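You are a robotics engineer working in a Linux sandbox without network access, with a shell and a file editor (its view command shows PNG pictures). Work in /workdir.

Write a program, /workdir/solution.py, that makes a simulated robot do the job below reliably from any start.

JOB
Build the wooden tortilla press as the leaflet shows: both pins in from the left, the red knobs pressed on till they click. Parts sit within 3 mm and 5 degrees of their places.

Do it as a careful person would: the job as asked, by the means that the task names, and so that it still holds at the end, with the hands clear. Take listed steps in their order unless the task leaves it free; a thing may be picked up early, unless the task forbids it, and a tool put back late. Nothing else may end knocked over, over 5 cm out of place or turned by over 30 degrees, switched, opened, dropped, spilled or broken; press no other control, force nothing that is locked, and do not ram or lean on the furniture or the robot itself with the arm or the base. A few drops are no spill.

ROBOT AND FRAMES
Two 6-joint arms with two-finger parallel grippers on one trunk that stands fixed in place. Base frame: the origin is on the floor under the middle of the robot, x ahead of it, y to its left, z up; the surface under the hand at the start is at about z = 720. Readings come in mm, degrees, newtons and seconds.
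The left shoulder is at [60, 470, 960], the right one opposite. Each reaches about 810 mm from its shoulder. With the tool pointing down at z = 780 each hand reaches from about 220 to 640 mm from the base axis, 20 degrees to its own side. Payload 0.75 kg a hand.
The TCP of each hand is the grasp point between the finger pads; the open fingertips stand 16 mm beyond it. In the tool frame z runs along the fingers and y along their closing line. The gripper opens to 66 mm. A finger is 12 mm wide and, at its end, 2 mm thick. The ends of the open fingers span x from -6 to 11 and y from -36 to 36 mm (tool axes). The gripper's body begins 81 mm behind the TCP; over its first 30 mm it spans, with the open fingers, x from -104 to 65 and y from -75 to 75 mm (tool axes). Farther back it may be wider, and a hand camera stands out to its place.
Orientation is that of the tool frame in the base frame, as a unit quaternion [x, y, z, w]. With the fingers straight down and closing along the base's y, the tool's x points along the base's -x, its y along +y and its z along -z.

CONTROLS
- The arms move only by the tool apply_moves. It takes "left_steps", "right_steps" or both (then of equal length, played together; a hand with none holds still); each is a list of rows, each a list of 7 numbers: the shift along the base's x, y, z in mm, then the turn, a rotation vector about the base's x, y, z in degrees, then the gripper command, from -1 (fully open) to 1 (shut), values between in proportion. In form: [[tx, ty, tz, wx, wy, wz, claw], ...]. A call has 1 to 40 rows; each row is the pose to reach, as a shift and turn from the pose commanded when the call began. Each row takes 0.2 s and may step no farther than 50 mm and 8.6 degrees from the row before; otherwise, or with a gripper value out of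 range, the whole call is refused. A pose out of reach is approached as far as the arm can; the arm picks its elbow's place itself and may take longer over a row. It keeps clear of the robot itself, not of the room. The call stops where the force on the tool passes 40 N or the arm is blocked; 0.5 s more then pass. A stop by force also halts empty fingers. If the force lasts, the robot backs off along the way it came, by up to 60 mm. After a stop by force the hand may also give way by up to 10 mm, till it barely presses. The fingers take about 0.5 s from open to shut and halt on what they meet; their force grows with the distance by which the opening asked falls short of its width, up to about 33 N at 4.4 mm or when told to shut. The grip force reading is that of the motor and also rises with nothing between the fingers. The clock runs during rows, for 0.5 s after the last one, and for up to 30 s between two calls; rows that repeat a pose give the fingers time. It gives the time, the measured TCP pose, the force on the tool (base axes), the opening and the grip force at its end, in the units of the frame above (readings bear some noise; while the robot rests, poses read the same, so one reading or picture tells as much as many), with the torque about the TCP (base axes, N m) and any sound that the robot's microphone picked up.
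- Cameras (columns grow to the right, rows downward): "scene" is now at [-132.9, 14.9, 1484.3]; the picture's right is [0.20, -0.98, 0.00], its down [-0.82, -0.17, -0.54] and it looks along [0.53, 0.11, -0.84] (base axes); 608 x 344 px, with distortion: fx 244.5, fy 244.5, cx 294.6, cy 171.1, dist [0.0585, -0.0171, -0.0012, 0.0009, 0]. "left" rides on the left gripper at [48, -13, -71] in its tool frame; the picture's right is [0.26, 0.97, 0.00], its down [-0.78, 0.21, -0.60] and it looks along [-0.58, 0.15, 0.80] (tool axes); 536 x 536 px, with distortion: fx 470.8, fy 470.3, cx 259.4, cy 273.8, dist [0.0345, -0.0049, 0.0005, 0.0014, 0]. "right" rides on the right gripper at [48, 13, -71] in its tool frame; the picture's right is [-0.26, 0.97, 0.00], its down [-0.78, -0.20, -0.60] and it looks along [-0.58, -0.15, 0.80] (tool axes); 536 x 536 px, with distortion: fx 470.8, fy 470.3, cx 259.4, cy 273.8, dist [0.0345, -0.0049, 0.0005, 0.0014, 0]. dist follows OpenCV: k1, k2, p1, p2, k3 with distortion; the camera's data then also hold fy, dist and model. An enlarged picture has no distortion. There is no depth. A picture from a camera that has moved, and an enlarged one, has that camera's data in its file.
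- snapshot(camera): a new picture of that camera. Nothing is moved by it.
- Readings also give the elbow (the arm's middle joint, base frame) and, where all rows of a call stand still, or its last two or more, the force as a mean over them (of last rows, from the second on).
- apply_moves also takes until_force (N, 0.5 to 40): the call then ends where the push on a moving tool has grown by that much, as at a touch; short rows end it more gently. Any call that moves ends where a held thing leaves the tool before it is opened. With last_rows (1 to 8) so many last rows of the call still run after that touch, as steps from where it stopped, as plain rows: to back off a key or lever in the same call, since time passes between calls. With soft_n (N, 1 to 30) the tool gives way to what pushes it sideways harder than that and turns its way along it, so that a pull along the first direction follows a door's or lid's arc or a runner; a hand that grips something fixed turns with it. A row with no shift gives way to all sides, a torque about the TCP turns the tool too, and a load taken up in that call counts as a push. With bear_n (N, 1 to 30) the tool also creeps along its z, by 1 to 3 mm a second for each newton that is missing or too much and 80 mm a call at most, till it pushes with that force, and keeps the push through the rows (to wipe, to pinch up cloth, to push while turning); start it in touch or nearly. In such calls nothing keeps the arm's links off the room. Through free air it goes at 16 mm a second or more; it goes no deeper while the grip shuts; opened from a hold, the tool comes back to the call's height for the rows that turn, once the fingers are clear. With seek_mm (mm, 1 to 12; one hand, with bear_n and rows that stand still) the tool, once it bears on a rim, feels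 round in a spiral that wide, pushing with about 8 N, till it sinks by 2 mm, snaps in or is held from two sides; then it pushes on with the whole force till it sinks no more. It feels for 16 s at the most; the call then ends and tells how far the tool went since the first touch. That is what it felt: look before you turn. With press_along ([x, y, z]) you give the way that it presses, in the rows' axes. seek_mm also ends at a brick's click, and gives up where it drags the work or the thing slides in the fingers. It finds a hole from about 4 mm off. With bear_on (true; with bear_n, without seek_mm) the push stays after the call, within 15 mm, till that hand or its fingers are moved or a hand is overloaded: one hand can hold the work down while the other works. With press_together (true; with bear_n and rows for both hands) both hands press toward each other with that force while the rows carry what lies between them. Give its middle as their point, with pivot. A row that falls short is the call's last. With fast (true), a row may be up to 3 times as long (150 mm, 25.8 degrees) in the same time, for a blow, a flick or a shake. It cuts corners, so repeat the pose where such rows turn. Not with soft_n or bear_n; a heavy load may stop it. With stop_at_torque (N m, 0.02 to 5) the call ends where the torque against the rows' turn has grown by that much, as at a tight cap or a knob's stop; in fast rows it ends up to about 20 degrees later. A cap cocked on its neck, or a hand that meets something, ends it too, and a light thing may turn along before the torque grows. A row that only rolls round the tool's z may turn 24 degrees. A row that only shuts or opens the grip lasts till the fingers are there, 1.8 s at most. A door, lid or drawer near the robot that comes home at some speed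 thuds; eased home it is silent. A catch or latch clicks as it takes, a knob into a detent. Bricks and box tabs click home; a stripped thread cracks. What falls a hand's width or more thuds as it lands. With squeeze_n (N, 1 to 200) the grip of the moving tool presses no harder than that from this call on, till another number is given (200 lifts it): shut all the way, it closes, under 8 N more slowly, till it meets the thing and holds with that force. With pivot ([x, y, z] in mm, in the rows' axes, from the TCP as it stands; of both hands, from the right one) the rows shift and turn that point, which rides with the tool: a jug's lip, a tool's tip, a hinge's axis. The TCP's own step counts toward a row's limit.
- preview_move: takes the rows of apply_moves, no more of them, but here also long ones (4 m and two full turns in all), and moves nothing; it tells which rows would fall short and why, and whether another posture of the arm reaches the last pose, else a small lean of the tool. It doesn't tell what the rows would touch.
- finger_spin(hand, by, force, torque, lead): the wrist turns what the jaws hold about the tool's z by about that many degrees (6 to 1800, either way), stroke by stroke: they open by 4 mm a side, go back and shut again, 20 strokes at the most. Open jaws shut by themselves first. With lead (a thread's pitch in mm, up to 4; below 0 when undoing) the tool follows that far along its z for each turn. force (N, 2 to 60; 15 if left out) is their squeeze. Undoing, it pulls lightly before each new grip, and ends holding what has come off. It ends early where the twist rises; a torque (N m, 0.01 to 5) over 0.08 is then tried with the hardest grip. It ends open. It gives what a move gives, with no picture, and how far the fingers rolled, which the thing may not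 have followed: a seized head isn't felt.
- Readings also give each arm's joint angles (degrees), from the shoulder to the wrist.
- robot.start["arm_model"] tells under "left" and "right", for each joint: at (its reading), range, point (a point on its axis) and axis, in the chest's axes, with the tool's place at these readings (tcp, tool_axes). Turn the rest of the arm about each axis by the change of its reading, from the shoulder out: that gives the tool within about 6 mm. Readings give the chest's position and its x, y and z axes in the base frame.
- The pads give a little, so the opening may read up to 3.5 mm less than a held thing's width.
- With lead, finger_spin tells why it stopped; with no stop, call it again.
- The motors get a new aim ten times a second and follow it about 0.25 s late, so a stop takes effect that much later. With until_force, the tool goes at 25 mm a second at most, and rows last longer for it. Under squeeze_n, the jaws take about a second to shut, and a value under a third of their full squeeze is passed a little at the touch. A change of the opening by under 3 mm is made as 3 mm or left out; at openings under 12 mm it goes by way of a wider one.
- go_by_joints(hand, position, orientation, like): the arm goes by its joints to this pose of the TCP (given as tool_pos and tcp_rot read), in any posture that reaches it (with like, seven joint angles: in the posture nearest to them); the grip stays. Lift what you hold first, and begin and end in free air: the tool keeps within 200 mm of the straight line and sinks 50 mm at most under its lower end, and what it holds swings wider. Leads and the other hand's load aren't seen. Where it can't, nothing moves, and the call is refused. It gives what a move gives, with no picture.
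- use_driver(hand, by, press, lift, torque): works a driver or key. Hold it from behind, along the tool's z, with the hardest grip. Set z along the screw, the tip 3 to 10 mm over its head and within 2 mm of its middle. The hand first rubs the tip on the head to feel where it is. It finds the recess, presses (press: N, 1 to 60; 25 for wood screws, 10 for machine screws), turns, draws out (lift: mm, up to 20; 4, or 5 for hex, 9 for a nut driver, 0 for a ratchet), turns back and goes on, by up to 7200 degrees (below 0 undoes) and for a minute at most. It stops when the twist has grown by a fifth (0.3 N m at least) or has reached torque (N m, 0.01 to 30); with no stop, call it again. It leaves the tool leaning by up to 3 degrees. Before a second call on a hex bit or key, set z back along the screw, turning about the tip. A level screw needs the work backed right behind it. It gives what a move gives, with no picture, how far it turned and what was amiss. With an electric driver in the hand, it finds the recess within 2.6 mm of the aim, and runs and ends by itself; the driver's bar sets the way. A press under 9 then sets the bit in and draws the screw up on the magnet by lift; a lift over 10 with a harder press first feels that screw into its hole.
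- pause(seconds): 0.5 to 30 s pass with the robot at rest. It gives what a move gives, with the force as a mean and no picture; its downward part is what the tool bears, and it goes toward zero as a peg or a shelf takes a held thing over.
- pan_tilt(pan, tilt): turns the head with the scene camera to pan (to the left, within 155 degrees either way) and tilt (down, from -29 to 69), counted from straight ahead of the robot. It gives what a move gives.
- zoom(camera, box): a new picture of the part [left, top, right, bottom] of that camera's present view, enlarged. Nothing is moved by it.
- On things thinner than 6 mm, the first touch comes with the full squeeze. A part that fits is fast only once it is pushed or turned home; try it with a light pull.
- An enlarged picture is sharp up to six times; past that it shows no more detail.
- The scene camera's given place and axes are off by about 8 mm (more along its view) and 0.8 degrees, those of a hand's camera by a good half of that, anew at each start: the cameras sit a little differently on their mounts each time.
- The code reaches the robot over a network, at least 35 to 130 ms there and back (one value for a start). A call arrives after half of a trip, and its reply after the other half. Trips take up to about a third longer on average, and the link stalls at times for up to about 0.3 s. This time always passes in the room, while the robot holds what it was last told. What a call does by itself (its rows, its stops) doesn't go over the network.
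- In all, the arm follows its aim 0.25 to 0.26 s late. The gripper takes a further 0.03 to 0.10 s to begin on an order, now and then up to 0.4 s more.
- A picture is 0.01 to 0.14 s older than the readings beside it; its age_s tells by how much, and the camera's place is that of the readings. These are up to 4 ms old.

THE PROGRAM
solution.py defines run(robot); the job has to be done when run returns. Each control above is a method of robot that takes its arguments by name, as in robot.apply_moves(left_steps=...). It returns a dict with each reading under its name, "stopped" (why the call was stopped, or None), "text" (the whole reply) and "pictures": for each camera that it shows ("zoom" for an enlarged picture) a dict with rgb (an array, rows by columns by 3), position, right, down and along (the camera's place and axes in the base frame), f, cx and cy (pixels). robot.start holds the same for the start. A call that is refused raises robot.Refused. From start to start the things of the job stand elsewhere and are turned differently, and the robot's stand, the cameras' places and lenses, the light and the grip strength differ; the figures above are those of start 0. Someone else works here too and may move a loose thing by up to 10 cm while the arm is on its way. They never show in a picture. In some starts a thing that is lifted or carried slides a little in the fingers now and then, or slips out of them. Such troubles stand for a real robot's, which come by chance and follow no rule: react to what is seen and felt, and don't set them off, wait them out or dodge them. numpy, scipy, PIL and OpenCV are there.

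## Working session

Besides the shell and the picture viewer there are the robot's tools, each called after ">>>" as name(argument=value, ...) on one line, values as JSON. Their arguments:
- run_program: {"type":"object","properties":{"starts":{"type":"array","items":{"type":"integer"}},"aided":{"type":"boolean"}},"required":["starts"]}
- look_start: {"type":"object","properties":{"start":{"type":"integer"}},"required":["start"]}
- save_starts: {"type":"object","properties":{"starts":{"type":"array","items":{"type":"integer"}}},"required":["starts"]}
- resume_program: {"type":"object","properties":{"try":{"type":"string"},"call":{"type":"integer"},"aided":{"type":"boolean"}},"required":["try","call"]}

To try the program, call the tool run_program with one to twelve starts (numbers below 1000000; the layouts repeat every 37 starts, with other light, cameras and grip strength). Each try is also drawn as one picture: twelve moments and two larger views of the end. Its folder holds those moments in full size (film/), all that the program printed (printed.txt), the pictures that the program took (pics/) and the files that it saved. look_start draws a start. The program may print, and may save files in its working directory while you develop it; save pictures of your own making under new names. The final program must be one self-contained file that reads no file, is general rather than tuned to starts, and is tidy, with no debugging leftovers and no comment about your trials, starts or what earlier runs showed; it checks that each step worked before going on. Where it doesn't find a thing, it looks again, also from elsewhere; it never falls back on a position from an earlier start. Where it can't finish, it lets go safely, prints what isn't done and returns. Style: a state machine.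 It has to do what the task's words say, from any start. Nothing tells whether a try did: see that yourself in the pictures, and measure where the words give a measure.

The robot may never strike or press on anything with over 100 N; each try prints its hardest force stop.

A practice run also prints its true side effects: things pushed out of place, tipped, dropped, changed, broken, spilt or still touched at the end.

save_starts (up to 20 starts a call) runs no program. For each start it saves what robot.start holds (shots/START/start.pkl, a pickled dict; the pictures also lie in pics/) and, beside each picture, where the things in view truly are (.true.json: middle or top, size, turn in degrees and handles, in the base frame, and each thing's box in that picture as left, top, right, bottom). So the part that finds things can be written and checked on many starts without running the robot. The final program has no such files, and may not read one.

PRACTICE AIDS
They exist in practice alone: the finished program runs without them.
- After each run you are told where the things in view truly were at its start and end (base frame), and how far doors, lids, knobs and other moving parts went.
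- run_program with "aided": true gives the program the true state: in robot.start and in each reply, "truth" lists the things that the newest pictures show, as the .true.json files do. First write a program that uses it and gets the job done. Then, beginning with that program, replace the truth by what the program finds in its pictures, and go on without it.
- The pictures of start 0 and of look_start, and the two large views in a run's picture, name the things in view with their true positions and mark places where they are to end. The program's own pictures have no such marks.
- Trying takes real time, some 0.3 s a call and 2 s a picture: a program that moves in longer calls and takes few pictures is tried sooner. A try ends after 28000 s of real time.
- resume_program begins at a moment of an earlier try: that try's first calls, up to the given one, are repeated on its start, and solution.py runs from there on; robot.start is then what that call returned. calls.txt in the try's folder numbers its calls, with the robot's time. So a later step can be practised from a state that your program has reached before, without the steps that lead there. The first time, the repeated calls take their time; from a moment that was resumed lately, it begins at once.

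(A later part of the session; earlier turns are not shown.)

```bash
cd /workdir; cat src/c_vision.py src/d_search.py; cat src/z_dev.py
```

```text
# ------------------------------------------------------------------------------------------------ pictures

def picture_pose(picture):
    T = np.eye(4)
    T[:3, :3] = Rotation.from_matrix(np.array([picture[key] for key in ("right", "down", "along")], float).T).as_matrix()
    T[:3, 3] = picture["position"]
    return T


def band(value, low, high, soft):
    return np.clip(np.minimum(value - low, high - value) / soft + 0.5, 0, 1)


class View:
    """An undistorted picture; `pose` is the best estimate of where its camera stood."""

    def __init__(self, picture, camera):
        self.camera, self.pose = camera, picture_pose(picture)
        self.rgb = np.asarray(picture["rgb"], np.uint8)
        self.focus, self.centre = picture["f"], np.array([picture["cx"], picture["cy"]])
        self.size = np.array(self.rgb.shape[1::-1])
        self.tone = cv2.GaussianBlur(np.sqrt(self.rgb.astype(np.float32) / 255 + 0.02), (0, 0), 0.7)
        self.maps = {}

    def project(self, points):
        local = carry(inv(self.pose), points)
        return local[..., :2] / np.maximum(local[..., 2:], 1.0) * self.focus + self.centre

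    def inside(self, pixels, border=4):
        return np.all((pixels > border) & (pixels < self.size - 1 - border), axis=-1)

    def normals(self, points, tangents):
        along = self.project(points + 0.1 * tangents) - self.project(points)
        return unit(along[:, ::-1] * (-1, 1))

    def scale(self, point):
        """Pixels to the mm at a point."""
        return self.focus / max(carry(inv(self.pose), point)[2], 20.0)

    def slopes(self, points, normals):
        """How far the points' pixels move along their normals for each part of a twist of the points."""
        local = carry(inv(self.pose), points)
        push = np.c_[normals, -np.sum(normals * local[:, :2], axis=1) / local[:, 2]] * (self.focus / local[:, 2:])
        push = push @ self.pose[:3, :3].T
        return np.hstack([push, np.cross(points, push)])

    def edges(self, pixels, normals, ridges, reach):
        """How far along each normal the best edge or drawn line lies, and how much it is to be trusted."""
        steps = np.arange(-np.ceil(reach) - 2, np.ceil(reach) + 2.01, 0.5)
        profile = 0
        for aside in (-1.5, 0, 1.5):
            at = pixels[:, None] + steps[:, None] * normals[:, None] + aside * (normals[:, ::-1] * (1, -1))[:, None]
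            profile = profile + cv2.remap(self.tone, at.astype(np.float32), None, cv2.INTER_LINEAR, borderMode=cv2.BORDER_REPLICATE) / 3
        strength = length(profile[:, 4:-2] - profile[:, 2:-4])
        strength[ridges] = (profile[ridges, 6:] + profile[ridges, :-6] - 2 * profile[ridges, 3:-3]).mean(axis=2).clip(min=0)
        steps = steps[4:-4]
        before, here, after = strength[:, :-2], strength[:, 1:-1], strength[:, 2:]
        merit = np.sqrt(here) * (here >= before) * (here >= after) * np.exp(-0.5 * (steps / reach) ** 2)
        rows, best = np.arange(len(pixels)), merit.argmax(axis=1)
        before, here, after = before[rows, best], here[rows, best], after[rows, best]
        offsets = steps[best] + np.clip(0.25 * (before - after) / np.minimum(before - 2 * here + after, -1e-9), -0.5, 0.5)
        return offsets, (merit[rows, best] > 0) * here**4 / (here**4 + 0.014**4)

    def outlines(self, pixels, normals, shrink):
        """Between 0 and 1: whether an edge of the right direction passes within a few pixels of the shrunk picture."""
        level = int(np.clip(np.round(-2 * np.log2(shrink)), 0, 5))
        shrink = 2 ** (-level / 2)
        if level not in self.maps:
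            tone = cv2.GaussianBlur(cv2.resize(self.tone, None, fx=shrink, fy=shrink, interpolation=cv2.INTER_AREA), (0, 0), 1.0)
            gx, gy = cv2.Sobel(tone, -1, 1, 0) / 8, cv2.Sobel(tone, -1, 0, 1) / 8
            xx, xy, yy = (gx * gx).sum(axis=2), (gx * gy).sum(axis=2), (gy * gy).sum(axis=2)
            self.maps[level] = np.array([
                cv2.GaussianBlur(((xx * np.cos(a) ** 2 + xy * np.sin(2 * a) + yy * np.sin(a) ** 2) / (xx + yy + 1e-4)) ** 4, (0, 0), 1.0)
                for a in np.arange(12) * np.pi / 12], np.float32)
        table = self.maps[level]
        turn = np.rint(np.arctan2(normals[..., 1], normals[..., 0]) * 12 / np.pi).astype(int) % 12
        column, row = np.moveaxis(((pixels + 0.5) * shrink).astype(int), -1, 0)
        return table[turn, row.clip(0, table.shape[1] - 1), column.clip(0, table.shape[2] - 1)]

    def colours(self, pixels, colour):
        """Between 0 and 1: whether the pixels have the named colour."""
        if colour not in self.maps:
            hue, saturation, value = cv2.split(cv2.cvtColor(cv2.GaussianBlur(self.rgb.astype(np.float32) / 255, (0, 0), 1.0), cv2.COLOR_RGB2HSV))
            hue = (hue + 180) % 360 - 180
            self.maps[colour] = {
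                "brown": lambda: band(hue, 9, 30, 6) * band(saturation, 0.36, 2, 0.1) * band(value, 0.12, 2, 0.06),
                "maroon": lambda: band(hue, -25, 13, 6) * band(saturation, 0.33, 2, 0.1) * band(value, 0.06, 0.8, 0.06),
                "red": lambda: band(hue, -20, 12, 6) * band(saturation, 0.5, 2, 0.1) * band(value, 0.25, 2, 0.1),
                "pale": lambda: band(hue, 27, 65, 6) * band(saturation, 0.12, 2, 0.06),
                "green": lambda: band(hue, 85, 160, 10) * band(saturation, 0.3, 2, 0.1),
                "black": lambda: band(value, -1, 0.3, 0.1)}[colour]()
        column, row = np.moveaxis((pixels + 0.5).astype(int), -1, 0)
        return self.maps[colour][row.clip(0, self.size[1] - 1), column.clip(0, self.size[0] - 1)]

    def align(self, points, normals, doubt):
        """The small rigid motion, within the covariance `doubt` about their middle, that lays the samples best on edges."""
        middle, every = points.mean(axis=0), max(1, len(points) // 220)
        points, normals = points[::every], normals[::every]
        slopes = self.slopes(points, normals) @ twist_map(pose(middle))
        metric, prior, random = slopes.T @ slopes / len(points), np.linalg.inv(doubt), np.random.default_rng(0)
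        count = int(np.clip(40 * np.sqrt(np.linalg.det(np.eye(6) + doubt @ metric / 4)), 200, 12000))
        guesses = np.vstack([np.zeros(6), random.multivariate_normal(np.zeros(6), 1.7 * doubt, count)])
        for shrink, scatter in ((0.35 if count > 3000 else 0.5, 3.5), (0.5, 2.0), (0.7, 1.2), (1.0, 0.7), (1.0, 0.7)):
            merit = -0.002 * np.sum(guesses @ prior * guesses, axis=1)
            for part in np.array_split(np.arange(len(guesses)), len(guesses) // 1000 + 1):
                pixels = self.project(points + guesses[part, None, :3] + np.cross(guesses[part, None, 3:] * DEGREE, points - middle))
                merit[part] += np.mean(self.inside(pixels, 0) * (self.outlines(pixels, normals, shrink) - 0.15), axis=1)
            best = guesses[np.argsort(-merit)[:max(6, len(guesses) // 60)]]
            near = np.linalg.inv(prior + metric / scatter**2 * 3)
            guesses = np.vstack([best, best.repeat(40, axis=0) + random.multivariate_normal(np.zeros(6), (near + near.T) / 2, 40 * len(best))])
        return pose(middle + best[0, :3], best[0, 3:]) @ pose(-middle)


# ------------------------------------------------------------------------------------------------ what is believed

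def spread(shift, turn):
    """Standard deviations of a pose, each of the two parts given as one number or three."""
    return np.r_[np.broadcast_to(shift, 3), np.broadcast_to(turn, 3)].astype(float)


class Body:
    """A frame that rides on a parent frame, with a shape or without. Its six errors are in its own axes."""

    errors = 6

    def __init__(self, kind=None, parent=None, local=np.eye(4)):
        self.kind, self.parent, self.local, self.slot = kind, parent, local, None
        self.known = True

    @property
    def pose(self):
        return self.local if self.parent is None else self.parent.pose @ self.local

    @property
    def at(self):
        return self.pose[:3, 3]

    def motion(self, size):
        """The twist that each of the filter's errors gives this frame."""
        G = np.zeros((6, size)) if self.parent is None else self.parent.motion(size)
        if self.slot is not None:
            G[:, self.slot] = twist_map(self.pose)
        return G

    def nudge(self, by):
        self.local = self.local @ pose(by[:3], by[3:])

    @property
    def middle(self):
        return carry(self.pose, SHAPES[self.kind].middle)

    @property
    def root(self):
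        return self if self.parent is None else self.parent.root

    def rides_on(self, other):
        return self is other or (self.parent is not None and self.parent.rides_on(other))


class Linkage(Body):
    """The tool's pose by an arm's joints, whose errors are the joints' offsets, their sag and the shoulder's place."""

    errors = 12
    SPREAD = np.array([1.5, 1.5, 1.5, 1.8, 1.8, 1.8, 0.8, 0.8, 0.8, 2, 2, 2])

    def __init__(self, side):
        super().__init__()
        self.side, self.local, self.q, self.cached = side, np.zeros(12), np.zeros(6), (None, None)

    def solve(self, q):
        """The true tool pose at these readings, and its twist for each error."""
        frames, axes, tool = links(self.side, q)
        loads = np.cross(tool[:3, 3] - frames[:, :3, 3], -Z)
        bends = np.zeros((6, 9))
        bends[:, :6] = np.eye(6)
        bends[[1, 2, 4], [6, 7, 8]] = np.sum(loads * axes, axis=1)[[1, 2, 4]] / (500, 300, 150)
        frames, axes, tool = links(self.side, q + bends @ self.local[:9])
        twists = np.vstack([np.cross(frames[:, :3, 3], axes).T, axes.T]) * DEGREE
        return shifted(tool, self.local[9:]), np.hstack([twists @ bends, np.eye(6, 3)])

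    def solved(self):
        key = self.q.tobytes() + self.local.tobytes()
        if key != self.cached[0]:
            self.cached = (key, self.solve(self.q))
        return self.cached[1]

    @property
    def pose(self):
        return self.solved()[0]

    def motion(self, size):
        G = np.zeros((6, size))
        G[:, self.slot] = self.solved()[1]
        return G

    def nudge(self, by):
        self.local = self.local + by


class Belief:
    """A Kalman filter over the errors of all bodies, updated with the edges found in pictures."""

    def __init__(self):
        self.bodies, self.cov = [], np.zeros((0, 0))

    def add(self, body, deviations=None):
        self.bodies.append(body)
        if deviations is not None:
            body.slot = slice(len(self.cov), len(self.cov) + body.errors)
            self.cov = np.pad(self.cov, (0, body.errors))
            self.loosen(body, deviations)
        return body

    def loosen(self, body, deviations, frame=None):
        """Adds to the doubt about a body, in its own axes or in those of a frame."""
        root = np.diag(deviations) if frame is None else np.linalg.solve(twist_map(body.pose), twist_map(frame) * deviations)
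        self.cov[body.slot, body.slot] += root @ root.T

    def fade(self, body, share, deviations):
        """Keeps only a share of what is known about an error that wanders about zero."""
        body.local = blend(np.eye(4), body.local, share)
        self.cov[body.slot] *= share
        self.cov[:, body.slot] *= share
        self.loosen(body, deviations * np.sqrt(1 - share**2))

    def put(self, body, parent, T, deviations, frame=None):
        """Starts afresh with a body, at the pose T and riding on the parent."""
        body.parent, body.local, body.known = parent, inv(parent.pose) @ T, True
        self.cov[body.slot], self.cov[:, body.slot] = 0, 0
        self.loosen(body, deviations, frame)

    def save(self):
        return [(body.parent, body.local, body.known) for body in self.bodies], self.cov.copy()

    def restore(self, saved):
        for body, state in zip(self.bodies, saved[0]):
            body.parent, body.local, body.known = state
        self.cov = saved[1].copy()

    def doubt(self, body, other, point):
        """Covariance of the shift (mm) of a point of a body, and of its turn (degrees), against another body."""
        G = np.linalg.solve(twist_map(pose(point)), body.motion(len(self.cov)) - other.motion(len(self.cov)))
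        return G @ self.cov @ G.T

    def solids(self, without=()):
        return [body for body in self.bodies if body.kind and body.known and body not in without]

    def hidden(self, view, points):
        """Which points other bodies hide in a view. The robot's parts are modelled roughly and get a margin."""
        hidden = np.zeros(len(points), bool)
        for body in self.solids():
            back = inv(body.pose)
            margin = {"finger": 1.0, "knuckle": 1.5, "left": 3.0, "right": 3.0, "forearm": 5.0}.get(body.kind, 0.0)
            eye = carry(back, view.pose[:3, 3])
            if not margin or SHAPES[body.kind].gap(eye[None]) > margin:
                hidden |= SHAPES[body.kind].hides(eye, carry(back, points), margin)
        return hidden

    def visible(self, view, bodies):
        """For each body the indices of the edge samples that the view should show."""
        facing = {}
        for body in bodies:
            if body.kind == "finger" and body.parent is not view.camera.parent:
                continue
            points, chosen = SHAPES[body.kind].contour(carry(inv(body.pose), view.pose[:3, 3]))
            points = carry(body.pose, points)
            chosen = np.flatnonzero(chosen & view.inside(view.project(points)) & (carry(inv(view.pose), points)[:, 2] > 30))
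            facing[body] = (chosen, points[chosen])
        if not facing:
            return {}
        hidden = self.hidden(view, np.vstack([points for _, points in facing.values()]))
        hidden = dict(zip(facing, np.split(hidden, np.cumsum([len(chosen) for chosen, _ in facing.values()])[:-1])))
        shown = {body: chosen if body.kind == "finger" else chosen[~hidden[body]] for body, (chosen, _) in facing.items()}
        return {body: chosen for body, chosen in shown.items() if len(chosen) >= 6}

    @staticmethod
    def samples(view, body, chosen):
        shape, T = SHAPES[body.kind], body.pose
        points = carry(T, shape.contour(carry(inv(T), view.pose[:3, 3]))[0][chosen])
        return points, view.project(points), view.normals(points, shape.tangents[chosen] @ T[:3, :3].T)

    def rough_alignment(self, view, shown):
        """A coarse match of the whole picture; what rides in a hand or is much in doubt is matched by itself."""
        groups, motions = {}, {}
        for body in shown:
            leader = body
            while leader.parent is not None and (leader.slot is None or np.diag(self.cov)[leader.slot].max() < 2):
                leader = leader.parent
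            if body.kind != "finger":
                groups.setdefault(leader, []).append(body)
        for group in groups.values():
            points, _, normals = map(np.vstack, zip(*(self.samples(view, body, shown[body]) for body in group)))
            doubt = self.doubt(max(group, key=lambda body: len(shown[body])), view.camera, points.mean(axis=0))
            motions.update(dict.fromkeys(group, view.align(points, normals, doubt + np.diag(spread(0.6, 0.2) ** 2))))
        return motions

    def evidence(self, view, body, chosen, reach, motion=None):
        """The information that a view holds on a body's twist against the camera, and the share of edges found."""
        points, pixels, normals = self.samples(view, body, chosen)
        shape, middle = SHAPES[body.kind], points.mean(axis=0)
        start = pixels if motion is None else view.project(carry(motion, points))
        offsets, trust = view.edges(start, normals, shape.ridges[chosen], reach)
        scale = view.scale(middle)
        noise = np.hypot(0.6, 0.15 * scale)
        weights = trust / (1 + (offsets / max(reach / 3, noise)) ** 2) ** 2 * min(1.0, shape.step * scale / 4) / noise**2
        slopes = view.slopes(points, normals)
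        information = slopes.T @ (slopes * weights[:, None])
        pull = slopes.T @ (weights * (offsets + np.sum((start - pixels) * normals, axis=1)))
        # However many samples there are, the model and the lens allow only so much precision.
        floor = twist_map(pose(middle)) * spread(0.12, 0.12 / DEGREE / max(length(points - middle).mean(), 5))
        temper = np.linalg.inv(np.eye(6) + information @ floor @ floor.T)
        return temper @ information, temper @ pull, np.mean(trust * (np.abs(offsets) < 1.2 * noise + 0.4))

    def fit(self, views, bodies, rough=True):
        """Fits all errors to the views. Gives, for each view and body, the count of samples and the share found."""
        size = len(self.cov)
        prior, moved = np.linalg.inv(self.cov), np.zeros(size)
        motions, shown, found = {view: {} for view in views}, {}, {}
        for turn, reach in enumerate((4, 5, 4, 3, 2.5, 2, 2)):
            information, pull, found = prior.copy(), -prior @ moved, {}
            for view in views:
                view.pose = view.camera.pose
                if turn in (0, 1, 4):
                    shown[view] = self.visible(view, bodies)
                if turn == 0 and rough:
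                    motions[view] = self.rough_alignment(view, shown[view])
                for body, chosen in shown[view].items():
                    local, drive, share = self.evidence(view, body, chosen, reach, motions[view].get(body) if turn == 0 else None)
                    G = body.motion(size) - view.camera.motion(size)
                    information += G.T @ local @ G
                    pull += G.T @ drive
                    found[view, body] = (len(chosen), share)
            step = np.linalg.solve(information, pull)
            moved += step
            for body in self.bodies:
                if body.slot is not None:
                    body.nudge(step[body.slot])
        cov = np.linalg.inv(information)
        self.cov = (cov + cov.T) / 2
        for view in views:
            view.pose = view.camera.pose
        return found


# ------------------------------------------------------------------------------------------------ searching for a thing

def grid(low, high, step):
    lines = [np.linspace(a, b, int(round((b - a) / step)) + 1) for a, b in zip(low, high)]
    return np.stack(np.meshgrid(*lines, indexing="ij"), axis=-1).reshape(-1, len(low))


PATCHES = {
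    "block": {"brown": grid((-12, -7, 4), (12, 7, 40), 12)},
    "post": {"brown": grid((-12, -11, 4), (12, 11, 76), 18)},
    "bar": {"maroon": grid((-47, -11, 0), (47, 11, 0), 11)},
    "lid": {"pale": grid((-88, -76, 12), (58, 76, 12), 36)},
    "lever": {"pale": grid((-108, -6, 0), (40, 6, 0), 12), "green": grid((56, -6, 0), (108, 6, 0), 12)},
    "base": {"pale": grid((-110, -75, -4), (110, 75, -4), 40), "red": grid((-120, -52, -13.6), (-120, 52, -13.6), 13)},
    "pin": {"black": grid((-5, 3, -5), (5, 11, 5), 5)},
    "knob": {"red": grid((-5, -15, -5), (5, -4, 5), 5)},
    "finger": {"black": grid((-1, 3, -20), (7, 3, 10), 5)}}


class Search:
    """Rates guesses at a body's pose by the edges and colours in some views; what others hide counts for nothing."""

    CELL = 4

    def __init__(self, belief, views, without, coarse):
        self.views, self.coarse = views, coarse
        self.depths = {view: self.depth_map(belief, view, without) for view in views}

    def depth_map(self, belief, view, without):
        columns, rows = (np.arange(self.CELL / 2, size + self.CELL, self.CELL) for size in view.size)
        pixels = np.stack(np.meshgrid(columns, rows), axis=-1)
        rays = unit(np.c_[(pixels.reshape(-1, 2) - view.centre) / view.focus, np.ones(len(rows) * len(columns))])
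        depth = np.full(len(rays), np.inf)
        for body in belief.solids(without):
            if body.kind != "board":
                camera = inv(body.pose) @ view.pose
                depth = np.minimum(depth, SHAPES[body.kind].cast(camera[:3, 3], rays @ camera[:3, :3].T))
        return cv2.erode(depth.reshape(len(rows), len(columns)).astype(np.float32), np.ones((2, 2)))

    def shows(self, view, points):
        pixels = view.project(points)
        column, row = np.moveaxis((pixels.clip(0, view.size - 1) / self.CELL).astype(int), -1, 0)
        return pixels, view.inside(pixels) & (length(points - view.pose[:3, 3]) < self.depths[view][row, column] + 8)

    def tinted(self, kind, points):
        """Which points could lie inside a thing of this kind, by their colour in the views that show them."""
        support, doubt = np.zeros(len(points)), np.zeros(len(points))
        for view in self.views:
            pixels, shown = self.shows(view, points)
            match = np.max([view.colours(pixels + aside, colour) for colour in PATCHES[kind] for aside in grid((-4, -4), (4, 4), 4)], axis=0)
            support, doubt = support + shown * match, doubt + shown * (1 - match)
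        return (support > 0.5) & (doubt < 0.5 * support)

    def rate(self, kind, T, shifts):
        """For the pose T moved by each shift: the evidence for it, and how many views' worth of it is in sight."""
        shape, merit, seen = SHAPES[kind], np.zeros(len(shifts)), np.zeros(len(shifts))
        cells = np.floor((shifts - shifts.min(axis=0)) / 60)
        for cell in np.unique(cells, axis=0):
            group = np.flatnonzero((cells == cell).all(axis=1))
            middle = shifts[group].mean(axis=0)
            here, aside = shifted(T, middle), (shifts[group] - middle)[:, None]
            for view in self.views:
                eye = carry(inv(here), view.pose[:3, 3])
                points, chosen = shape.contour(eye)
                chosen = np.flatnonzero(chosen)
                chosen = chosen[::max(1, len(chosen) // 90)]
                chosen = chosen[~shape.hides(eye, points[chosen])]
                points = carry(here, points[chosen])
                normals = view.normals(points, shape.tangents[chosen] @ here[:3, :3].T)
                pixels, shown = self.shows(view, points + aside)
                outline = view.outlines(pixels, normals, 1.5 / (self.coarse * view.scale(points.mean(axis=0))))
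                merit[group] += np.mean(shown * (outline - 0.25), axis=1)
                seen[group] += shown.mean(axis=1)
                for colour, patch in PATCHES[kind].items():
                    pixels, shown = self.shows(view, carry(here, patch) + aside)
                    merit[group] += np.mean(shown * (view.colours(pixels, colour) - 0.7), axis=1) / len(PATCHES[kind])
        return merit, seen


# ---- development harness (not part of the final program)
import json as _json, pickle as _pickle, sys as _sys, types as _types, time as _time, os as _os
np.set_printoptions(precision=1, suppress=True, linewidth=170)
_DEV = dict(n=0, looks=0, log=None, t=0.0, job=None, truth=None, cpu=_time.process_time())

def _say(*a):
    if _DEV.get('out') is None: _DEV['out'] = open('dev.txt', 'w')
    print('%4d %5.0f' % (_DEV['n'], _DEV['t']), *a, file=_DEV['out'], flush=True)

def _register():
    m = _types.ModuleType('sol'); m.__dict__.update(globals()); _sys.modules['sol'] = m
    for k, v in list(globals().items()):
        if isinstance(v, type) and v.__module__ in (globals().get('__name__'), 'builtins') and k[0].isupper(): v.__module__ = 'sol'

Rig.__getstate__ = lambda s: {k: v for k, v in s.__dict__.items() if k != 'robot'}
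View.__getstate__ = lambda s: {k: v for k, v in s.__dict__.items() if k not in ('maps', 'tone', 'rgb')} | {'png': cv2.imencode('.png', s.rgb)[1]}
def _setview(s, d):
    s.__dict__.update(d); s.rgb = cv2.imdecode(d['png'], 1); s.maps = {}
    s.tone = cv2.GaussianBlur(np.sqrt(s.rgb.astype(np.float32) / 255 + 0.02), (0, 0), 0.7)
View.__setstate__ = _setview
def _dump(name, what):
    _os.makedirs('st', exist_ok=True)
    with open('st/%s.pkl' % name, 'wb') as f: _pickle.dump(what, f)

_call = Rig.call
def _logged_call(s, name, **k):
    before = {a.name: a.q.tolist() for a in s.arms}
    r = _call(s, name, **k)
    _DEV['n'] += 1; _DEV['t'] = r.get('t', _DEV['t'])
    if r.get('truth'): _DEV['truth'] = r['truth']
    if _DEV['log'] is None: _DEV['log'] = open('log.jsonl', 'w')
    d = {a: b for a, b in r.items() if a not in ('pictures', 'text', 'arm_model', 'truth')}
    d.update(n=_DEV['n'], name=name, args=k if name != 'apply_moves' else {a: (len(b) if a.endswith('steps') else b) for a, b in k.items()}, before=before,
             arms={a.name: dict(q=a.q, cmd=getattr(a, 'command', None), sense=a.sense, lead=a.lead, aim=a.aim, true=a.pose, held=a.held.kind if a.held else None) for a in s.arms})
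    _DEV['log'].write(_json.dumps(d, default=lambda x: x.tolist()) + '\n'); _DEV['log'].flush()
    if r['stopped']: _say('STOP', r['stopped'][:150])
    for line in r['text'].split('\n'):
        if any(w in line.lower() for w in ('sound', 'heard', 'click', 'thud')): _say('SOUND', line[:150])
    return r
Rig.call = _logged_call

def _overlay(b, v, bodies):
    im = v.rgb.copy()
    for body, ch in b.visible(v, bodies).items():
        for u in b.samples(v, body, ch)[1]:
            cv2.circle(im, (int(round(u[0] * 16)), int(round(u[1] * 16))), 11, (0, 255, 255) if body.kind in ('finger', 'knob', 'bar', 'block', 'post') else (0, 0, 255), -1, cv2.LINE_AA, 4)
    return im

def _montage(name, ims):
    _os.makedirs('ov', exist_ok=True)
    h = max(i.shape[0] for i in ims)
    cv2.imwrite('ov/%s.jpg' % name, np.hstack([np.pad(i, ((0, h - i.shape[0]), (0, 0), (0, 0))) for i in ims])[:, :, ::-1], [cv2.IMWRITE_JPEG_QUALITY, 92])

_look = Rig.look
def _logged_look(s, views, bodies, *a, **k):
    _DEV['looks'] += 1; tag = '%04d_%03d' % (_DEV['n'], _DEV['looks'])
    _dump('look' + tag, (_DEV['job'], views, bodies, a, k, _DEV['truth']))
    before = {arm: arm.pose for arm in s.arms}; t = _time.process_time()
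    r = _look(s, views, bodies, *a, **k)
    _say('look', tag, ' '.join('%s %.2f' % (b.kind, x) for b, x in r.items()), '|', ' '.join('%s %.1f/%.1f' % (arm.name[0], *apart(T, arm.pose)) for arm, T in before.items()), 'cpu %.1f' % (_time.process_time() - t))
    _montage(tag, [_overlay(s.belief, v, [b for b in bodies if b.known]) for v in views])
    return r
Rig.look = _logged_look
```

>>> resume_program(try="018_start1", call=331)

```text
start 1: the program ran to its end; ended at 787 s after 248 calls; force stops 2, the hardest at 40 N; side effects: prensa lever is still touched; picture: runs/019_start1/film.png
truly, at the start (base frame, mm): hinge block middle [732.0, 252.0, 749.0], turned -5.0 degrees; hinge block middle [619.0, 305.0, 758.0], turned -90.0 degrees; lever post middle [551.0, 305.0, 776.0], turned -90.0 degrees; lever post middle [492.0, 264.0, 776.0], turned 70.0 degrees; press lid middle [586.0, -320.0, 753.0], turned -90.0 degrees; pressure bar middle [614.0, 436.0, 736.0], turned -104.0 degrees; press lever middle [586.0, -185.0, 741.0], turned -90.0 degrees; steel pin middle [625.0, 194.0, 745.0], turned -2.0 degrees; steel pin middle [545.0, 194.0, 745.0], turned -2.0 degrees; red knob middle [625.0, -125.0, 743.0], turned -94.0 degrees; red knob middle [545.0, -125.0, 743.0], turned -93.0 degrees; press base middle [585.0, 10.0, 743.0], turned -90.0 degrees; tortilla press board middle [585.0, 10.0, 733.0], turned -90.0 degrees
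truly, at the end (base frame, mm): hinge block middle [471.0, 42.0, 782.0], turned -88.0 degrees; hinge block middle [473.0, -21.0, 782.0], turned -88.0 degrees; lever post middle [271.0, -23.0, 783.0], turned -88.0 degrees; lever post middle [270.0, 33.0, 783.0], turned 92.0 degrees; press lid middle [387.0, 9.0, 784.0], turned -88.0 degrees; pressure bar middle [360.0, 8.0, 802.0], turned -88.0 degrees; press lever middle [365.0, 7.0, 874.0], turned -88.0 degrees; steel pin middle [625.0, 195.0, 745.0], turned 180.0 degrees; steel pin middle [470.0, 13.0, 794.0], turned -177.0 degrees; red knob middle [623.0, -124.0, 743.0], turned -91.0 degrees; press base middle [375.0, 8.0, 744.0], turned -88.0 degrees; tortilla press board middle [583.0, 11.0, 733.0], turned -90.0 degrees
mate (lever): the lever does not go in
mate (lever): the lever does not go in
mate (lever): the lever does not go in
```

```bash
cd /workdir; cat dev/show.sh; cut -c1-200 runs/019_start1/dev.txt | grep -v "  look " | head -150
```

```text
#!/bin/bash
# show.sh RUN from to : condensed log
awk -v a=${2:-0} -v b=${3:-99999} '$1>=a && $1<=b' /workdir/runs/$(printf %03d $1)_*/dev.txt | grep -v "${4:- look 0\| look 1\|   base \[}" | sed 's/  */ /g; s/\[ /[/g' | cut -c1-${5:-190}
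 331     0 ===== mate hinge knob 1 cpu 1
 333     0 look 0333_001 board 0.90 base 0.92 lid 1.00 lever 0.92 knob 0.88 knob 0.72 block 0.94 block 0.92 pin 0.78 pin 0.67 finger 0.68 finger 0.73 | l 0.0/0.0 r 0.7/0.3 cpu 0.5
 333     0   base [-209.9   -3.5   29. ] [ 0.  -5.2  2. ] ends [[-326.8, -7.5, -9.7], [-87.9, 0.7, 12.0]]
 333     0   watch True nose [ 68.9 -83.  -18.6] ang 2.1 sd [0.3 0.2 0.4 0.8 0.7 0.5] F [ 8.3  5.3 -9.8] gap 20.7
 334   491   travel l [469.8  76.4 832.7] miss 5.2 0.6 q [ 28.  41.  91.  78.  51. -26.]
 337   491 look 0337_002 board 0.89 base 0.91 lid 0.96 lever 0.85 knob 0.90 knob 0.79 post 0.94 post 1.00 block 0.98 block 0.86 pin 0.75 finger 0.70 finger 0.72 | l 1.7/0.4 r 0.1/0.1 cpu 0.7
 337   491   base [-209.9   -3.3   28.9] [-0.  -5.2  2. ] ends [[-326.8, -7.4, -9.7], [-87.9, 0.9, 11.8]]
 339   496   settle l 1 calls miss [ 0.  -0.4  0.9] ang 0.3 F [ 9.8 -5.3 -5.1]
 342   496 look 0342_003 board 0.90 base 0.92 lid 0.96 lever 0.89 knob 0.89 knob 0.77 post 0.95 post 1.00 block 0.95 block 0.88 pin 0.81 finger 0.69 finger 0.69 | l 0.2/0.1 r 0.2/0.1 cpu 0.7
 342   496   base [-209.8   -3.4   28.9] [-0.  -5.1  2. ] ends [[-326.8, -7.5, -9.7], [-87.9, 0.8, 11.7]]
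 343   498   press 1 calls l miss [ 0.4 -0.5  1.5] F [-13.9   7.6   6.1]
 344   499   press 1 calls l miss [ 0.6 -0.3  0.1] F [-10.9   9.    5.6]
 347   499 look 0347_004 board 0.90 base 0.93 lid 0.97 lever 0.86 knob 0.93 knob 0.84 post 1.00 post 1.00 block 0.94 block 0.89 pin 0.78 finger 0.69 finger 0.73 | l 0.2/0.1 r 0.1/0.1 cpu 0.7
 347   499   base [-209.8   -3.4   28.8] [-0.1 -5.1  2. ] ends [[-326.8, -7.6, -9.7], [-87.9, 0.7, 11.5]]
 348   502   travel r [477.7 -73.8 793.7] miss 3.2 0.5 q [ 36.  41.  82.  34.  40. 101.]
 349   503   settle r 1 calls miss [-2.   0.9 -1.2] ang 0.5 F [-3.7 -2.3  4.7]
 352   503 look 0352_005 board 0.86 base 0.88 lid 0.91 lever 0.73 knob 0.89 knob 0.94 block 0.94 block 0.83 pin 0.80 finger 0.69 finger 0.73 | l 0.1/0.0 r 0.5/0.2 cpu 0.7
 352   503   base [-209.7   -3.6   28.9] [-0.1 -5.1  2. ] ends [[-326.7, -7.9, -9.7], [-87.8, 0.7, 11.6]]
 352   503   watch True nose [  1.2 -33.7   1.7] ang 0.2 sd [0.2 0.2 0.2 0.4 0.7 0.3] F [-3.7 -2.3  4.7] gap 20.7
 355   508   settle r 3 calls miss [ 0.2 -0.2 -0.2] ang 0.3 F [17.1 13.7 -7.7]
 358   508 look 0358_006 board 0.86 base 0.85 lid 0.93 lever 0.83 knob 0.94 knob 0.83 post 1.00 block 0.81 block 0.77 pin 0.75 finger 0.77 finger 0.71 | l 0.1/0.0 r 0.3/0.1 cpu 0.7
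 358   508   base [-209.7   -3.7   28.9] [-0.1 -5.1  2.1] ends [[-326.7, -8.0, -9.7], [-87.8, 0.6, 11.6]]
 358   508   watch True nose [ -0.  -14.8   0.4] ang 0.3 sd [0.1 0.2 0.2 0.4 0.7 0.3] F [17.1 13.7 -7.7] gap 20.7
 362   513   settle r 4 calls miss [-0.2 -0.2  0.2] ang 0.8 F [-15.  -11.3   3.1]
 363   515   press 1 calls r miss [-0.1 -1.5 -0.4] F [-14.6 -12.3   3.2]
 366   515 look 0366_007 board 0.89 base 0.89 lid 0.93 lever 0.79 knob 0.94 knob 0.65 post 1.00 block 0.90 block 0.86 pin 0.74 finger 0.74 finger 0.72 | l 0.1/0.0 r 0.2/0.1 cpu 0.7
 366   515   base [-209.8   -4.1   28.9] [-0.  -5.1  1.9] ends [[-326.8, -8.1, -9.7], [-87.9, -0.1, 11.7]]
 366   515   watch True nose [ 0.5 -2.9  0.4] ang 0.6 sd [0.2 0.2 0.3 0.7 0.7 0.3] F [-14.6 -12.3   3.2] gap 20.7
 370   520 SOUND heard: snap
 372   523   grip r 36 -> 35.6
 376   525 look 0376_008 board 0.85 base 0.84 lid 0.85 lever 0.76 knob 0.85 knob 0.95 block 0.92 block 0.75 pin 0.81 finger 0.85 finger 0.81 | l 0.1/0.0 r 0.6/0.2 cpu 0.7
 376   525   base [-209.   -4.   29.] [ 0.  -5.   1.9] ends [[-326.0, -7.9, -9.4], [-87.1, -0.1, 11.5]]
 376   525   released
 377   528 ===== next_step hinge knob 1 cpu 10
 377   528   placed hinge knob [ 99.8 -42.9  28.1] [  0.3 179.    2.1] misfit [-1.8  1.8  1.4]
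 377   528 ===== pick pressure bar 1 cpu 10
 377   528   plan bar [615.1 436.6 734.6] left cost 1.1+1.9 z [0.0, 0.01, -1.0] open 46 tip [ 0.   0.  -1.5]
 378   541   travel r [ 326.7 -472.9  979.6] miss 6.3 1.8 q [  0. -17. 121.  -1.  75.   2.]
 379   546   travel l [613.9 435.2 769. ] miss 1.7 0.6 q [ 4. 54. 57. -1. 70. -8.]
 381   546 look 0381_009 board 0.95 bar 0.97 pin 0.85 finger 0.81 finger 0.97 | l 1.3/0.2 r 0.1/0.0 cpu 0.3
 381   546   settle l 0 calls miss [0.8 0.8 0.7] ang 0.6 F [-26.4   0.7   1.6]
 383   549   settle l 1 calls miss [ 0.9  0.3 -0.3] ang 0.3 F [ 5.2 -2.   4.3]
 384   551   grip l 0 -> 30.8
 385   553 ===== mate pressure bar 1 cpu 18
 387   553 look 0387_010 board 0.93 bar 0.95 pin 0.86 finger 0.70 finger 0.98 | l 0.3/0.1 r 0.0/0.0 cpu 0.4
 387   553   base [-209.   -4.   29.] [ 0.  -5.   1.9] ends [[-326.0, -7.9, -9.4], [-87.1, -0.1, 11.5]]
 387   553   watch True nose [260.1 420.4 -53.5] ang 17.1 sd [0.9 0.4 1.  0.4 0.3 0.2] F [ 7.8 -1.4 -9.1] gap 30.8
 388   559   travel l [359.2   5.8 833.2] miss 2.4 0.4 q [59. 45. 61. -5. 72. 64.]
 388   559   settle l 0 calls miss [ 0.8 -0.8 -2.1] ang 0.4 F [ 2.2 -3.   5.8]
 390   559 look 0390_011 board 0.92 base 0.94 lid 0.91 lever 0.93 knob 0.62 bar 0.91 post 0.91 post 0.99 block 0.98 pin 0.93 pin 0.93 finger 0.75 finger 0.94 | l 0.7/0.7 r 0.0/0.0 cpu 0.6
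 390   559   base [-209.1   -3.7   28.7] [ 0.1 -5.3  1.7] ends [[-326.0, -7.3, -10.2], [-87.1, -0.0, 11.9]]
 390   559   watch True nose [-0.3  0.4 33.9] ang 0.4 sd [0.3 0.2 0.3 0.3 0.2 0.1] F [ 2.2 -3.   5.8] gap 30.8
 395   566   settle l 5 calls miss [ 0.5  0.2 -0.7] ang 1.1 F [-2.6  4.1 -2.4]
 397   566 look 0397_012 board 0.93 base 0.95 lid 0.90 lever 0.91 knob 0.54 bar 0.94 post 0.94 post 1.00 block 0.92 block 0.97 pin 0.91 finger 0.75 finger 0.96 | l 0.2/0.1 r 0.0/0.0 cpu 0.5
 397   566   base [-209.2   -3.7   28.7] [ 0.1 -5.3  1.7] ends [[-326.1, -7.3, -10.4], [-87.2, 0.0, 12.0]]
 397   566   watch True nose [-0.6 -0.2 14. ] ang 0.9 sd [0.3 0.2 0.3 0.3 0.2 0.1] F [-2.6  4.1 -2.4] gap 30.8
 403   574   settle l 6 calls miss [ 0.4  0.4 -0.3] ang 0.6 F [-4.7  8.5 -3.9]
 404   575   press 1 calls l miss [ 0.7 -0.9  1.2] F [-12.9  21.9   2.9]
 406   575 look 0406_013 board 0.94 base 0.96 lid 0.93 lever 0.90 knob 0.59 bar 0.92 post 0.99 post 1.00 block 0.94 block 0.95 pin 0.80 finger 0.75 finger 0.96 | l 0.3/0.1 r 0.0/0.0 cpu 0.5
 406   575   base [-209.5   -3.2   28.7] [ 0.1 -5.4  1.9] ends [[-326.3, -7.0, -10.4], [-87.4, 0.7, 12.0]]
 406   575   watch True nose [-0.5  0.5  1.9] ang 0.6 sd [0.3 0.2 0.3 0.3 0.2 0.1] F [-12.9  21.9   2.9] gap 30.8
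 410   580   press 4 calls l miss [ 0.3  0.1 -0.9] F [ 0.  -0.5 11.2]
 412   580 look 0412_014 board 0.95 base 0.96 lid 0.96 lever 0.95 knob 0.58 bar 0.93 post 0.93 post 1.00 block 0.96 block 0.93 pin 0.91 finger 0.73 finger 0.97 | l 0.1/0.0 r 0.0/0.0 cpu 0.5
 412   580   base [-209.6   -3.3   28.7] [ 0.1 -5.3  1.8] ends [[-326.5, -7.0, -10.3], [-87.6, 0.7, 11.9]]
 412   580   watch True nose [ 0.  -0.2  1.2] ang 0.4 sd [0.2 0.2 0.3 0.3 0.2 0.1] F [ 0.  -0.5 11.2] gap 30.8
 413   582   grip l 46 -> 45.8
 416   584 look 0416_015 board 0.93 base 0.95 lid 0.92 lever 0.91 knob 0.59 bar 0.95 post 0.93 post 1.00 block 0.94 block 0.91 pin 0.54 pin 0.89 finger 0.80 finger 0.98 | l 0.6/0.2 r 0.0/0.0 cpu 0.5
 416   584   base [-209.7   -3.4   28.6] [-0.  -5.3  1.8] ends [[-326.5, -7.2, -10.4], [-87.7, 0.5, 11.9]]
 416   584   released
 416   584 ===== next_step pressure bar 1 cpu 22
 416   584   placed pressure bar [-9.5 -0.2 46. ] [  -0.6    0.4 -180. ] misfit [1.2 0.1 0.4]
 416   584 ===== pick lever 1 cpu 22
 416   584   plan lever [ 588.8 -185.   738.1] right cost 1.1+1.5 z [0.25, -0.01, -0.97] open 38 tip [ 0.9  0.  -3.4]
 417   593   travel l [329.3 468.4 982.3] miss 8.7 2.4 q [ -0. -17. 119.  -0.  76.   3.]
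 418   598   travel r [ 580.4 -185.6  762.6] miss 6.0 1.1 q [ 32.  53.  60. -10.  56.  38.]
 420   598 look 0420_016 board 0.88 base 0.90 lid 0.97 lever 0.79 knob 0.90 knob 0.76 bar 1.00 block 0.91 block 0.91 pin 0.74 finger 0.98 finger 0.80 | l 0.1/0.0 r 1.5/0.5 cpu 0.3
 423   603   settle r 3 calls miss [0.9 1.2 1.5] ang 0.8 F [ 3.3  1.8 -8.2]
 428   610   settle r 4 calls miss [-1.   0.3 -0.3] ang 0.4 F [-22.4 -14.8   5.1]
 429   611   grip r 0 -> 23.3
 430   613 ===== mate lever 1 cpu 24
 432   613 look 0432_017 board 0.91 base 0.92 lid 0.97 lever 0.76 knob 0.89 knob 0.80 bar 1.00 block 0.87 block 0.88 pin 0.79 finger 0.77 finger 0.55 | l 0.1/0.0 r 0.4/0.2 cpu 0.4
 432   613   base [-209.7   -3.5   28.7] [ 0.  -5.3  1.8] ends [[-326.6, -7.2, -10.3], [-87.7, 0.4, 12.0]]
 432   613   watch True nose [ 201.2 -197.4  -52.6] ang 6.0 sd [0.6 0.3 0.8 0.4 0.2 0.2] F [ -0.6  -0.5 -10. ] gap 23.3
 433   618   travel r [370.7   5.8 868.9] miss 1.1 0.7 q [ 63.  40.  64. -17.  67.  68.]
 433   618   settle r 0 calls miss [ 0.6  0.  -1.6] ang 0.7 F [1.7 2.7 5.2]
 435   618 look 0435_018 board 0.95 base 0.95 lid 0.93 lever 0.71 bar 0.97 post 0.92 post 1.00 finger 0.69 finger 0.64 | l 0.2/0.0 r 1.1/0.5 cpu 0.4
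 435   618   base [-209.7   -3.5   28.7] [-0.  -5.3  1.8] ends [[-326.5, -7.2, -10.2], [-87.7, 0.3, 11.9]]
 435   618   watch True nose [-1.1 -0.3 55.6] ang 1.1 sd [0.4 0.3 0.6 0.3 0.2 0.1] F [1.7 2.7 5.2] gap 23.3
 438   622   settle r 3 calls miss [ 0.7  0.1 -2.2] ang 0.5 F [ 6.2 12.9 -6.4]
 440   622 look 0440_019 board 0.95 base 0.94 lid 0.90 lever 0.71 bar 0.88 post 0.96 post 0.99 finger 0.64 finger 0.64 | l 0.0/0.0 r 0.3/0.1 cpu 0.4
 440   622   base [-209.7   -3.5   28.7] [-0.1 -5.3  1.8] ends [[-326.5, -7.2, -10.2], [-87.7, 0.2, 11.9]]
 440   622   watch True nose [-0.4  0.1 34.4] ang 0.6 sd [0.3 0.3 0.5 0.3 0.2 0.1] F [ 6.2 12.9 -6.4] gap 23.3
 443   626   settle r 3 calls miss [-0.7 -0.  -0.8] ang 0.8 F [12.4 24.7 -4.9]
 444   628   press 1 calls r miss [0.5 1.1 3.1] F [-10.6 -20.8   1.6]
 446   628 look 0446_020 board 0.94 base 0.93 lid 0.93 lever 0.68 bar 0.79 post 0.90 post 0.98 block 0.89 finger 0.64 finger 0.61 | l 0.0/0.0 r 0.3/0.1 cpu 0.5
 446   628   base [-209.7   -3.7   28.8] [-0.  -5.3  1.8] ends [[-326.6, -7.3, -10.2], [-87.7, 0.1, 11.9]]
 446   628   watch True nose [-1.5 -1.1 17.2] ang 1.0 sd [0.4 0.3 0.7 0.3 0.2 0.1] F [-10.6 -20.8   1.6] gap 23.3
 449   632   settle r 3 calls miss [ 0.9 -0.5  0.1] ang 0.2 F [ 3.4  6.5 -8.4]
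 450   634   press 1 calls r miss [-0.8 -0.6  1.3] F [1.7 3.  5.3]
 452   634 look 0452_021 board 0.96 base 0.97 lid 0.93 lever 0.71 bar 1.00 post 0.99 post 0.97 block 0.87 finger 0.71 finger 0.63 | l 0.0/0.0 r 0.2/0.1 cpu 0.4
 452   634   base [-209.7   -3.5   28.7] [-0.1 -5.3  1.7] ends [[-326.5, -7.1, -10.2], [-87.7, 0.1, 11.9]]
 452   634   watch True nose [0.3 0.6 4.5] ang 0.8 sd [0.4 0.3 0.7 0.4 0.2 0.1] F [1.7 3.  5.3] gap 23.3
 455   638   settle r 3 calls miss [-0.1 -0.5  0.9] ang 0.5 F [ 5.7 10.5 -7.2]
 459   643   press 4 calls r miss [-0.9 -1.1 -1.1] F [ 6.  10.1  4. ]
 461   643 look 0461_022 board 0.95 base 0.96 lid 0.93 lever 0.68 bar 1.00 post 0.98 post 0.91 block 0.89 finger 0.74 finger 0.63 | l 0.0/0.0 r 0.2/0.1 cpu 0.4
 461   643   base [-209.7   -3.5   28.7] [-0.1 -5.2  1.7] ends [[-326.6, -7.1, -10.2], [-87.7, 0.0, 11.7]]
 461   643   watch True nose [0.9 1.2 4.2] ang 1.3 sd [0.4 0.3 0.7 0.4 0.2 0.1] F [ 6.  10.1  4. ] gap 23.3
 465   648   press 3 calls r miss [-1.1 -1.7 -1.6] F [ 4.8 11.8  5.7]
 467   648 look 0467_023 board 0.95 base 0.97 lid 0.94 lever 0.70 bar 1.00 post 1.00 post 0.94 block 0.94 finger 0.72 finger 0.65 | l 0.0/0.0 r 0.2/0.1 cpu 0.4
 467   648   base [-209.8   -3.5   28.6] [-0.1 -5.2  1.7] ends [[-326.7, -7.2, -10.1], [-87.8, 0.0, 11.6]]
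 467   648   watch True nose [1.  1.4 4.1] ang 1.0 sd [0.4 0.3 0.8 0.4 0.3 0.1] F [ 4.8 11.8  5.7] gap 23.3
 472   661   press 3 calls r miss [-0.3 -1.8 -1.6] F [ 6.  13.3  4.9]
 474   661 look 0474_024 board 0.94 base 0.96 lid 0.92 lever 0.71 bar 0.98 post 0.96 post 0.97 block 1.00 finger 0.75 finger 0.62 | l 0.0/0.0 r 0.3/0.1 cpu 0.5
 474   661   base [-209.8   -3.5   28.6] [-0.2 -5.1  1.7] ends [[-326.8, -7.2, -9.9], [-87.8, 0.1, 11.4]]
 474   661   watch True nose [0.6 1.5 4.5] ang 1.2 sd [0.4 0.3 0.7 0.4 0.2 0.1] F [ 6.  13.3  4.9] gap 23.3
 480   674   press 4 calls r miss [-0.5 -1.1 -1.2] F [-0.1  3.2 11.2]
 482   674 look 0482_025 board 0.95 base 0.97 lid 0.94 lever 0.67 bar 1.00 post 0.98 post 0.98 block 0.92 finger 0.82 finger 0.60 | l 0.0/0.0 r 0.2/0.1 cpu 0.4
 482   674   base [-209.8   -3.4   28.7] [-0.2 -5.1  1.8] ends [[-326.8, -7.2, -9.9], [-87.8, 0.2, 11.4]]
 482   674   watch True nose [0.5 1.2 4.1] ang 1.0 sd [0.4 0.3 0.7 0.4 0.2 0.1] F [-0.1  3.2 11.2] gap 23.3
 483   676   TROUBLE the lever does not go in
 484   678 ===== next_step lever 1 cpu 29
 484   678   placed pressure bar [-9.3 -0.  46. ] [  -0.6   -0.1 -179.8] misfit [1.2 0.2 0.5]
 484   678 ===== mate lever 2 cpu 29
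 486   678 look 0486_026 board 0.97 base 0.97 lid 0.94 lever 0.73 bar 0.99 post 0.97 post 1.00 finger 0.79 finger 0.60 | l 0.1/0.0 r 0.4/0.2 cpu 0.4
 486   678   base [-209.8   -3.5   28.7] [-0.2 -5.1  1.7] ends [[-326.8, -7.1, -9.9], [-87.9, 0.0, 11.5]]
 486   678   watch True nose [-0.4 -0.8 61.3] ang 6.3 sd [0.4 0.4 0.6 0.3 0.2 0.1] F [ 0.6  0.4 -9.6] gap 23.3
 487   680   travel r [373.5   8.1 870.3] miss 3.4 0.7 q [ 65.  40.  67. -25.  64.  74.]
 487   680   settle r 0 calls miss [-0.3 -2.1 -2.5] ang 0.7 F [11.6 24.  -2.9]
 489   680 look 0489_027 board 0.95 base 0.95 lid 0.94 lever 0.67 bar 0.94 post 0.95 post 0.98 block 0.86 pin 0.81 finger 0.82 finger 0.60 | l 0.1/0.0 r 0.3/0.1 cpu 0.4
 489   680   base [-209.8   -3.5   28.6] [-0.1 -5.1  1.7] ends [[-326.8, -7.1, -10.0], [-87.8, 0.1, 11.5]]
 489   680   watch True nose [ 0.4  1.9 55. ] ang 0.6 sd [0.3 0.3 0.6 0.3 0.2 0.1] F [11.6 24.  -2.9] gap 23.3
 492   684   settle r 3 calls miss [-0.2 -0.6  0. ] ang 0.3 F [10.4 23.6 -6.5]
 494   684 look 0494_028 board 0.95 base 0.96 lid 0.93 lever 0.73 bar 0.99 post 0.90 post 1.00 pin 1.00 finger 0.82 finger 0.61 | l 0.0/0.0 r 0.2/0.0 cpu 0.4
 494   684   base [-209.8   -3.5   28.6] [-0.1 -5.1  1.7] ends [[-326.8, -7.2, -10.0], [-87.8, 0.1, 11.5]]
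 494   684   watch True nose [ 0.2  0.7 32.2] ang 0.3 sd [0.3 0.3 0.5 0.3 0.2 0.1] F [10.4 23.6 -6.5] gap 23.3
 495   686   settle r 1 calls miss [ 0.1 -0.  -0.5] ang 0.3 F [11.3 21.6 -3.8]
 496   688   press 1 calls r miss [1.5 1.6 3.1] F [ -9.8 -20.7   1.2]
 498   688 look 0498_029 board 0.94 base 0.95 lid 0.92 lever 0.66 bar 0.92 post 0.89 post 0.99 block 0.94 finger 0.88 finger 0.59 | l 0.0/0.0 r 0.3/0.1 cpu 0.4
 498   688   base [-209.8   -3.7   28.7] [-0.1 -5.2  1.7] ends [[-326.8, -7.2, -10.0], [-87.9, -0.2, 11.6]]
 498   688   watch True nose [-1.9 -1.2 16.9] ang 1.1 sd [0.4 0.3 0.7 0.3 0.2 0.1] F [ -9.8 -20.7   1.2] gap 23.3
 499   690   settle r 1 calls miss [-0.2 -0.3 -0.6] ang 0.5 F [ 8.8 21.7 -5.8]
 500   692   press 1 calls r miss [0.8 0.4 1.5] F [3.1 8.  8.1]
 502   692 look 0502_030 board 0.95 base 0.96 lid 0.90 lever 0.64 bar 0.98 post 0.99 post 1.00 block 0.82 finger 0.78 finger 0.59 | l 0.0/0.0 r 0.1/0.1 cpu 0.4
 502   692   base [-209.8   -3.5   28.6] [-0.1 -5.1  1.8] ends [[-326.8, -7.2, -10.0], [-87.8, 0.2, 11.5]]
 502   692   watch True nose [-1.1 -0.6  4. ] ang 1.1 sd [0.4 0.3 0.7 0.3 0.2 0.1] F [3.1 8.  8.1] gap 23.3
 503   693   settle r 1 calls miss [ 0.3  0.4 -0.1] ang 0.2 F [11.6 22.5 -7. ]
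 506   697   press 3 calls r miss [ 0.2 -0.1 -2.1] F [ -9.3 -17.5   9.3]
 508   697 look 0508_031 board 0.96 base 0.96 lid 0.94 lever 0.64 bar 1.00 post 0.98 post 0.95 block 0.76 finger 0.85 finger 0.62 | l 0.0/0.0 r 0.2/0.1 cpu 0.4
 508   697   base [-209.7   -3.3   28.5] [-0.1 -5.1  1.8] ends [[-326.6, -7.1, -10.1], [-87.7, 0.4, 11.4]]
 508   697   watch True nose [-0.  -0.4  3.5] ang 0.9 sd [0.4 0.3 0.7 0.4 0.2 0.1] F [ -9.3 -17.5   9.3] gap 23.3
```

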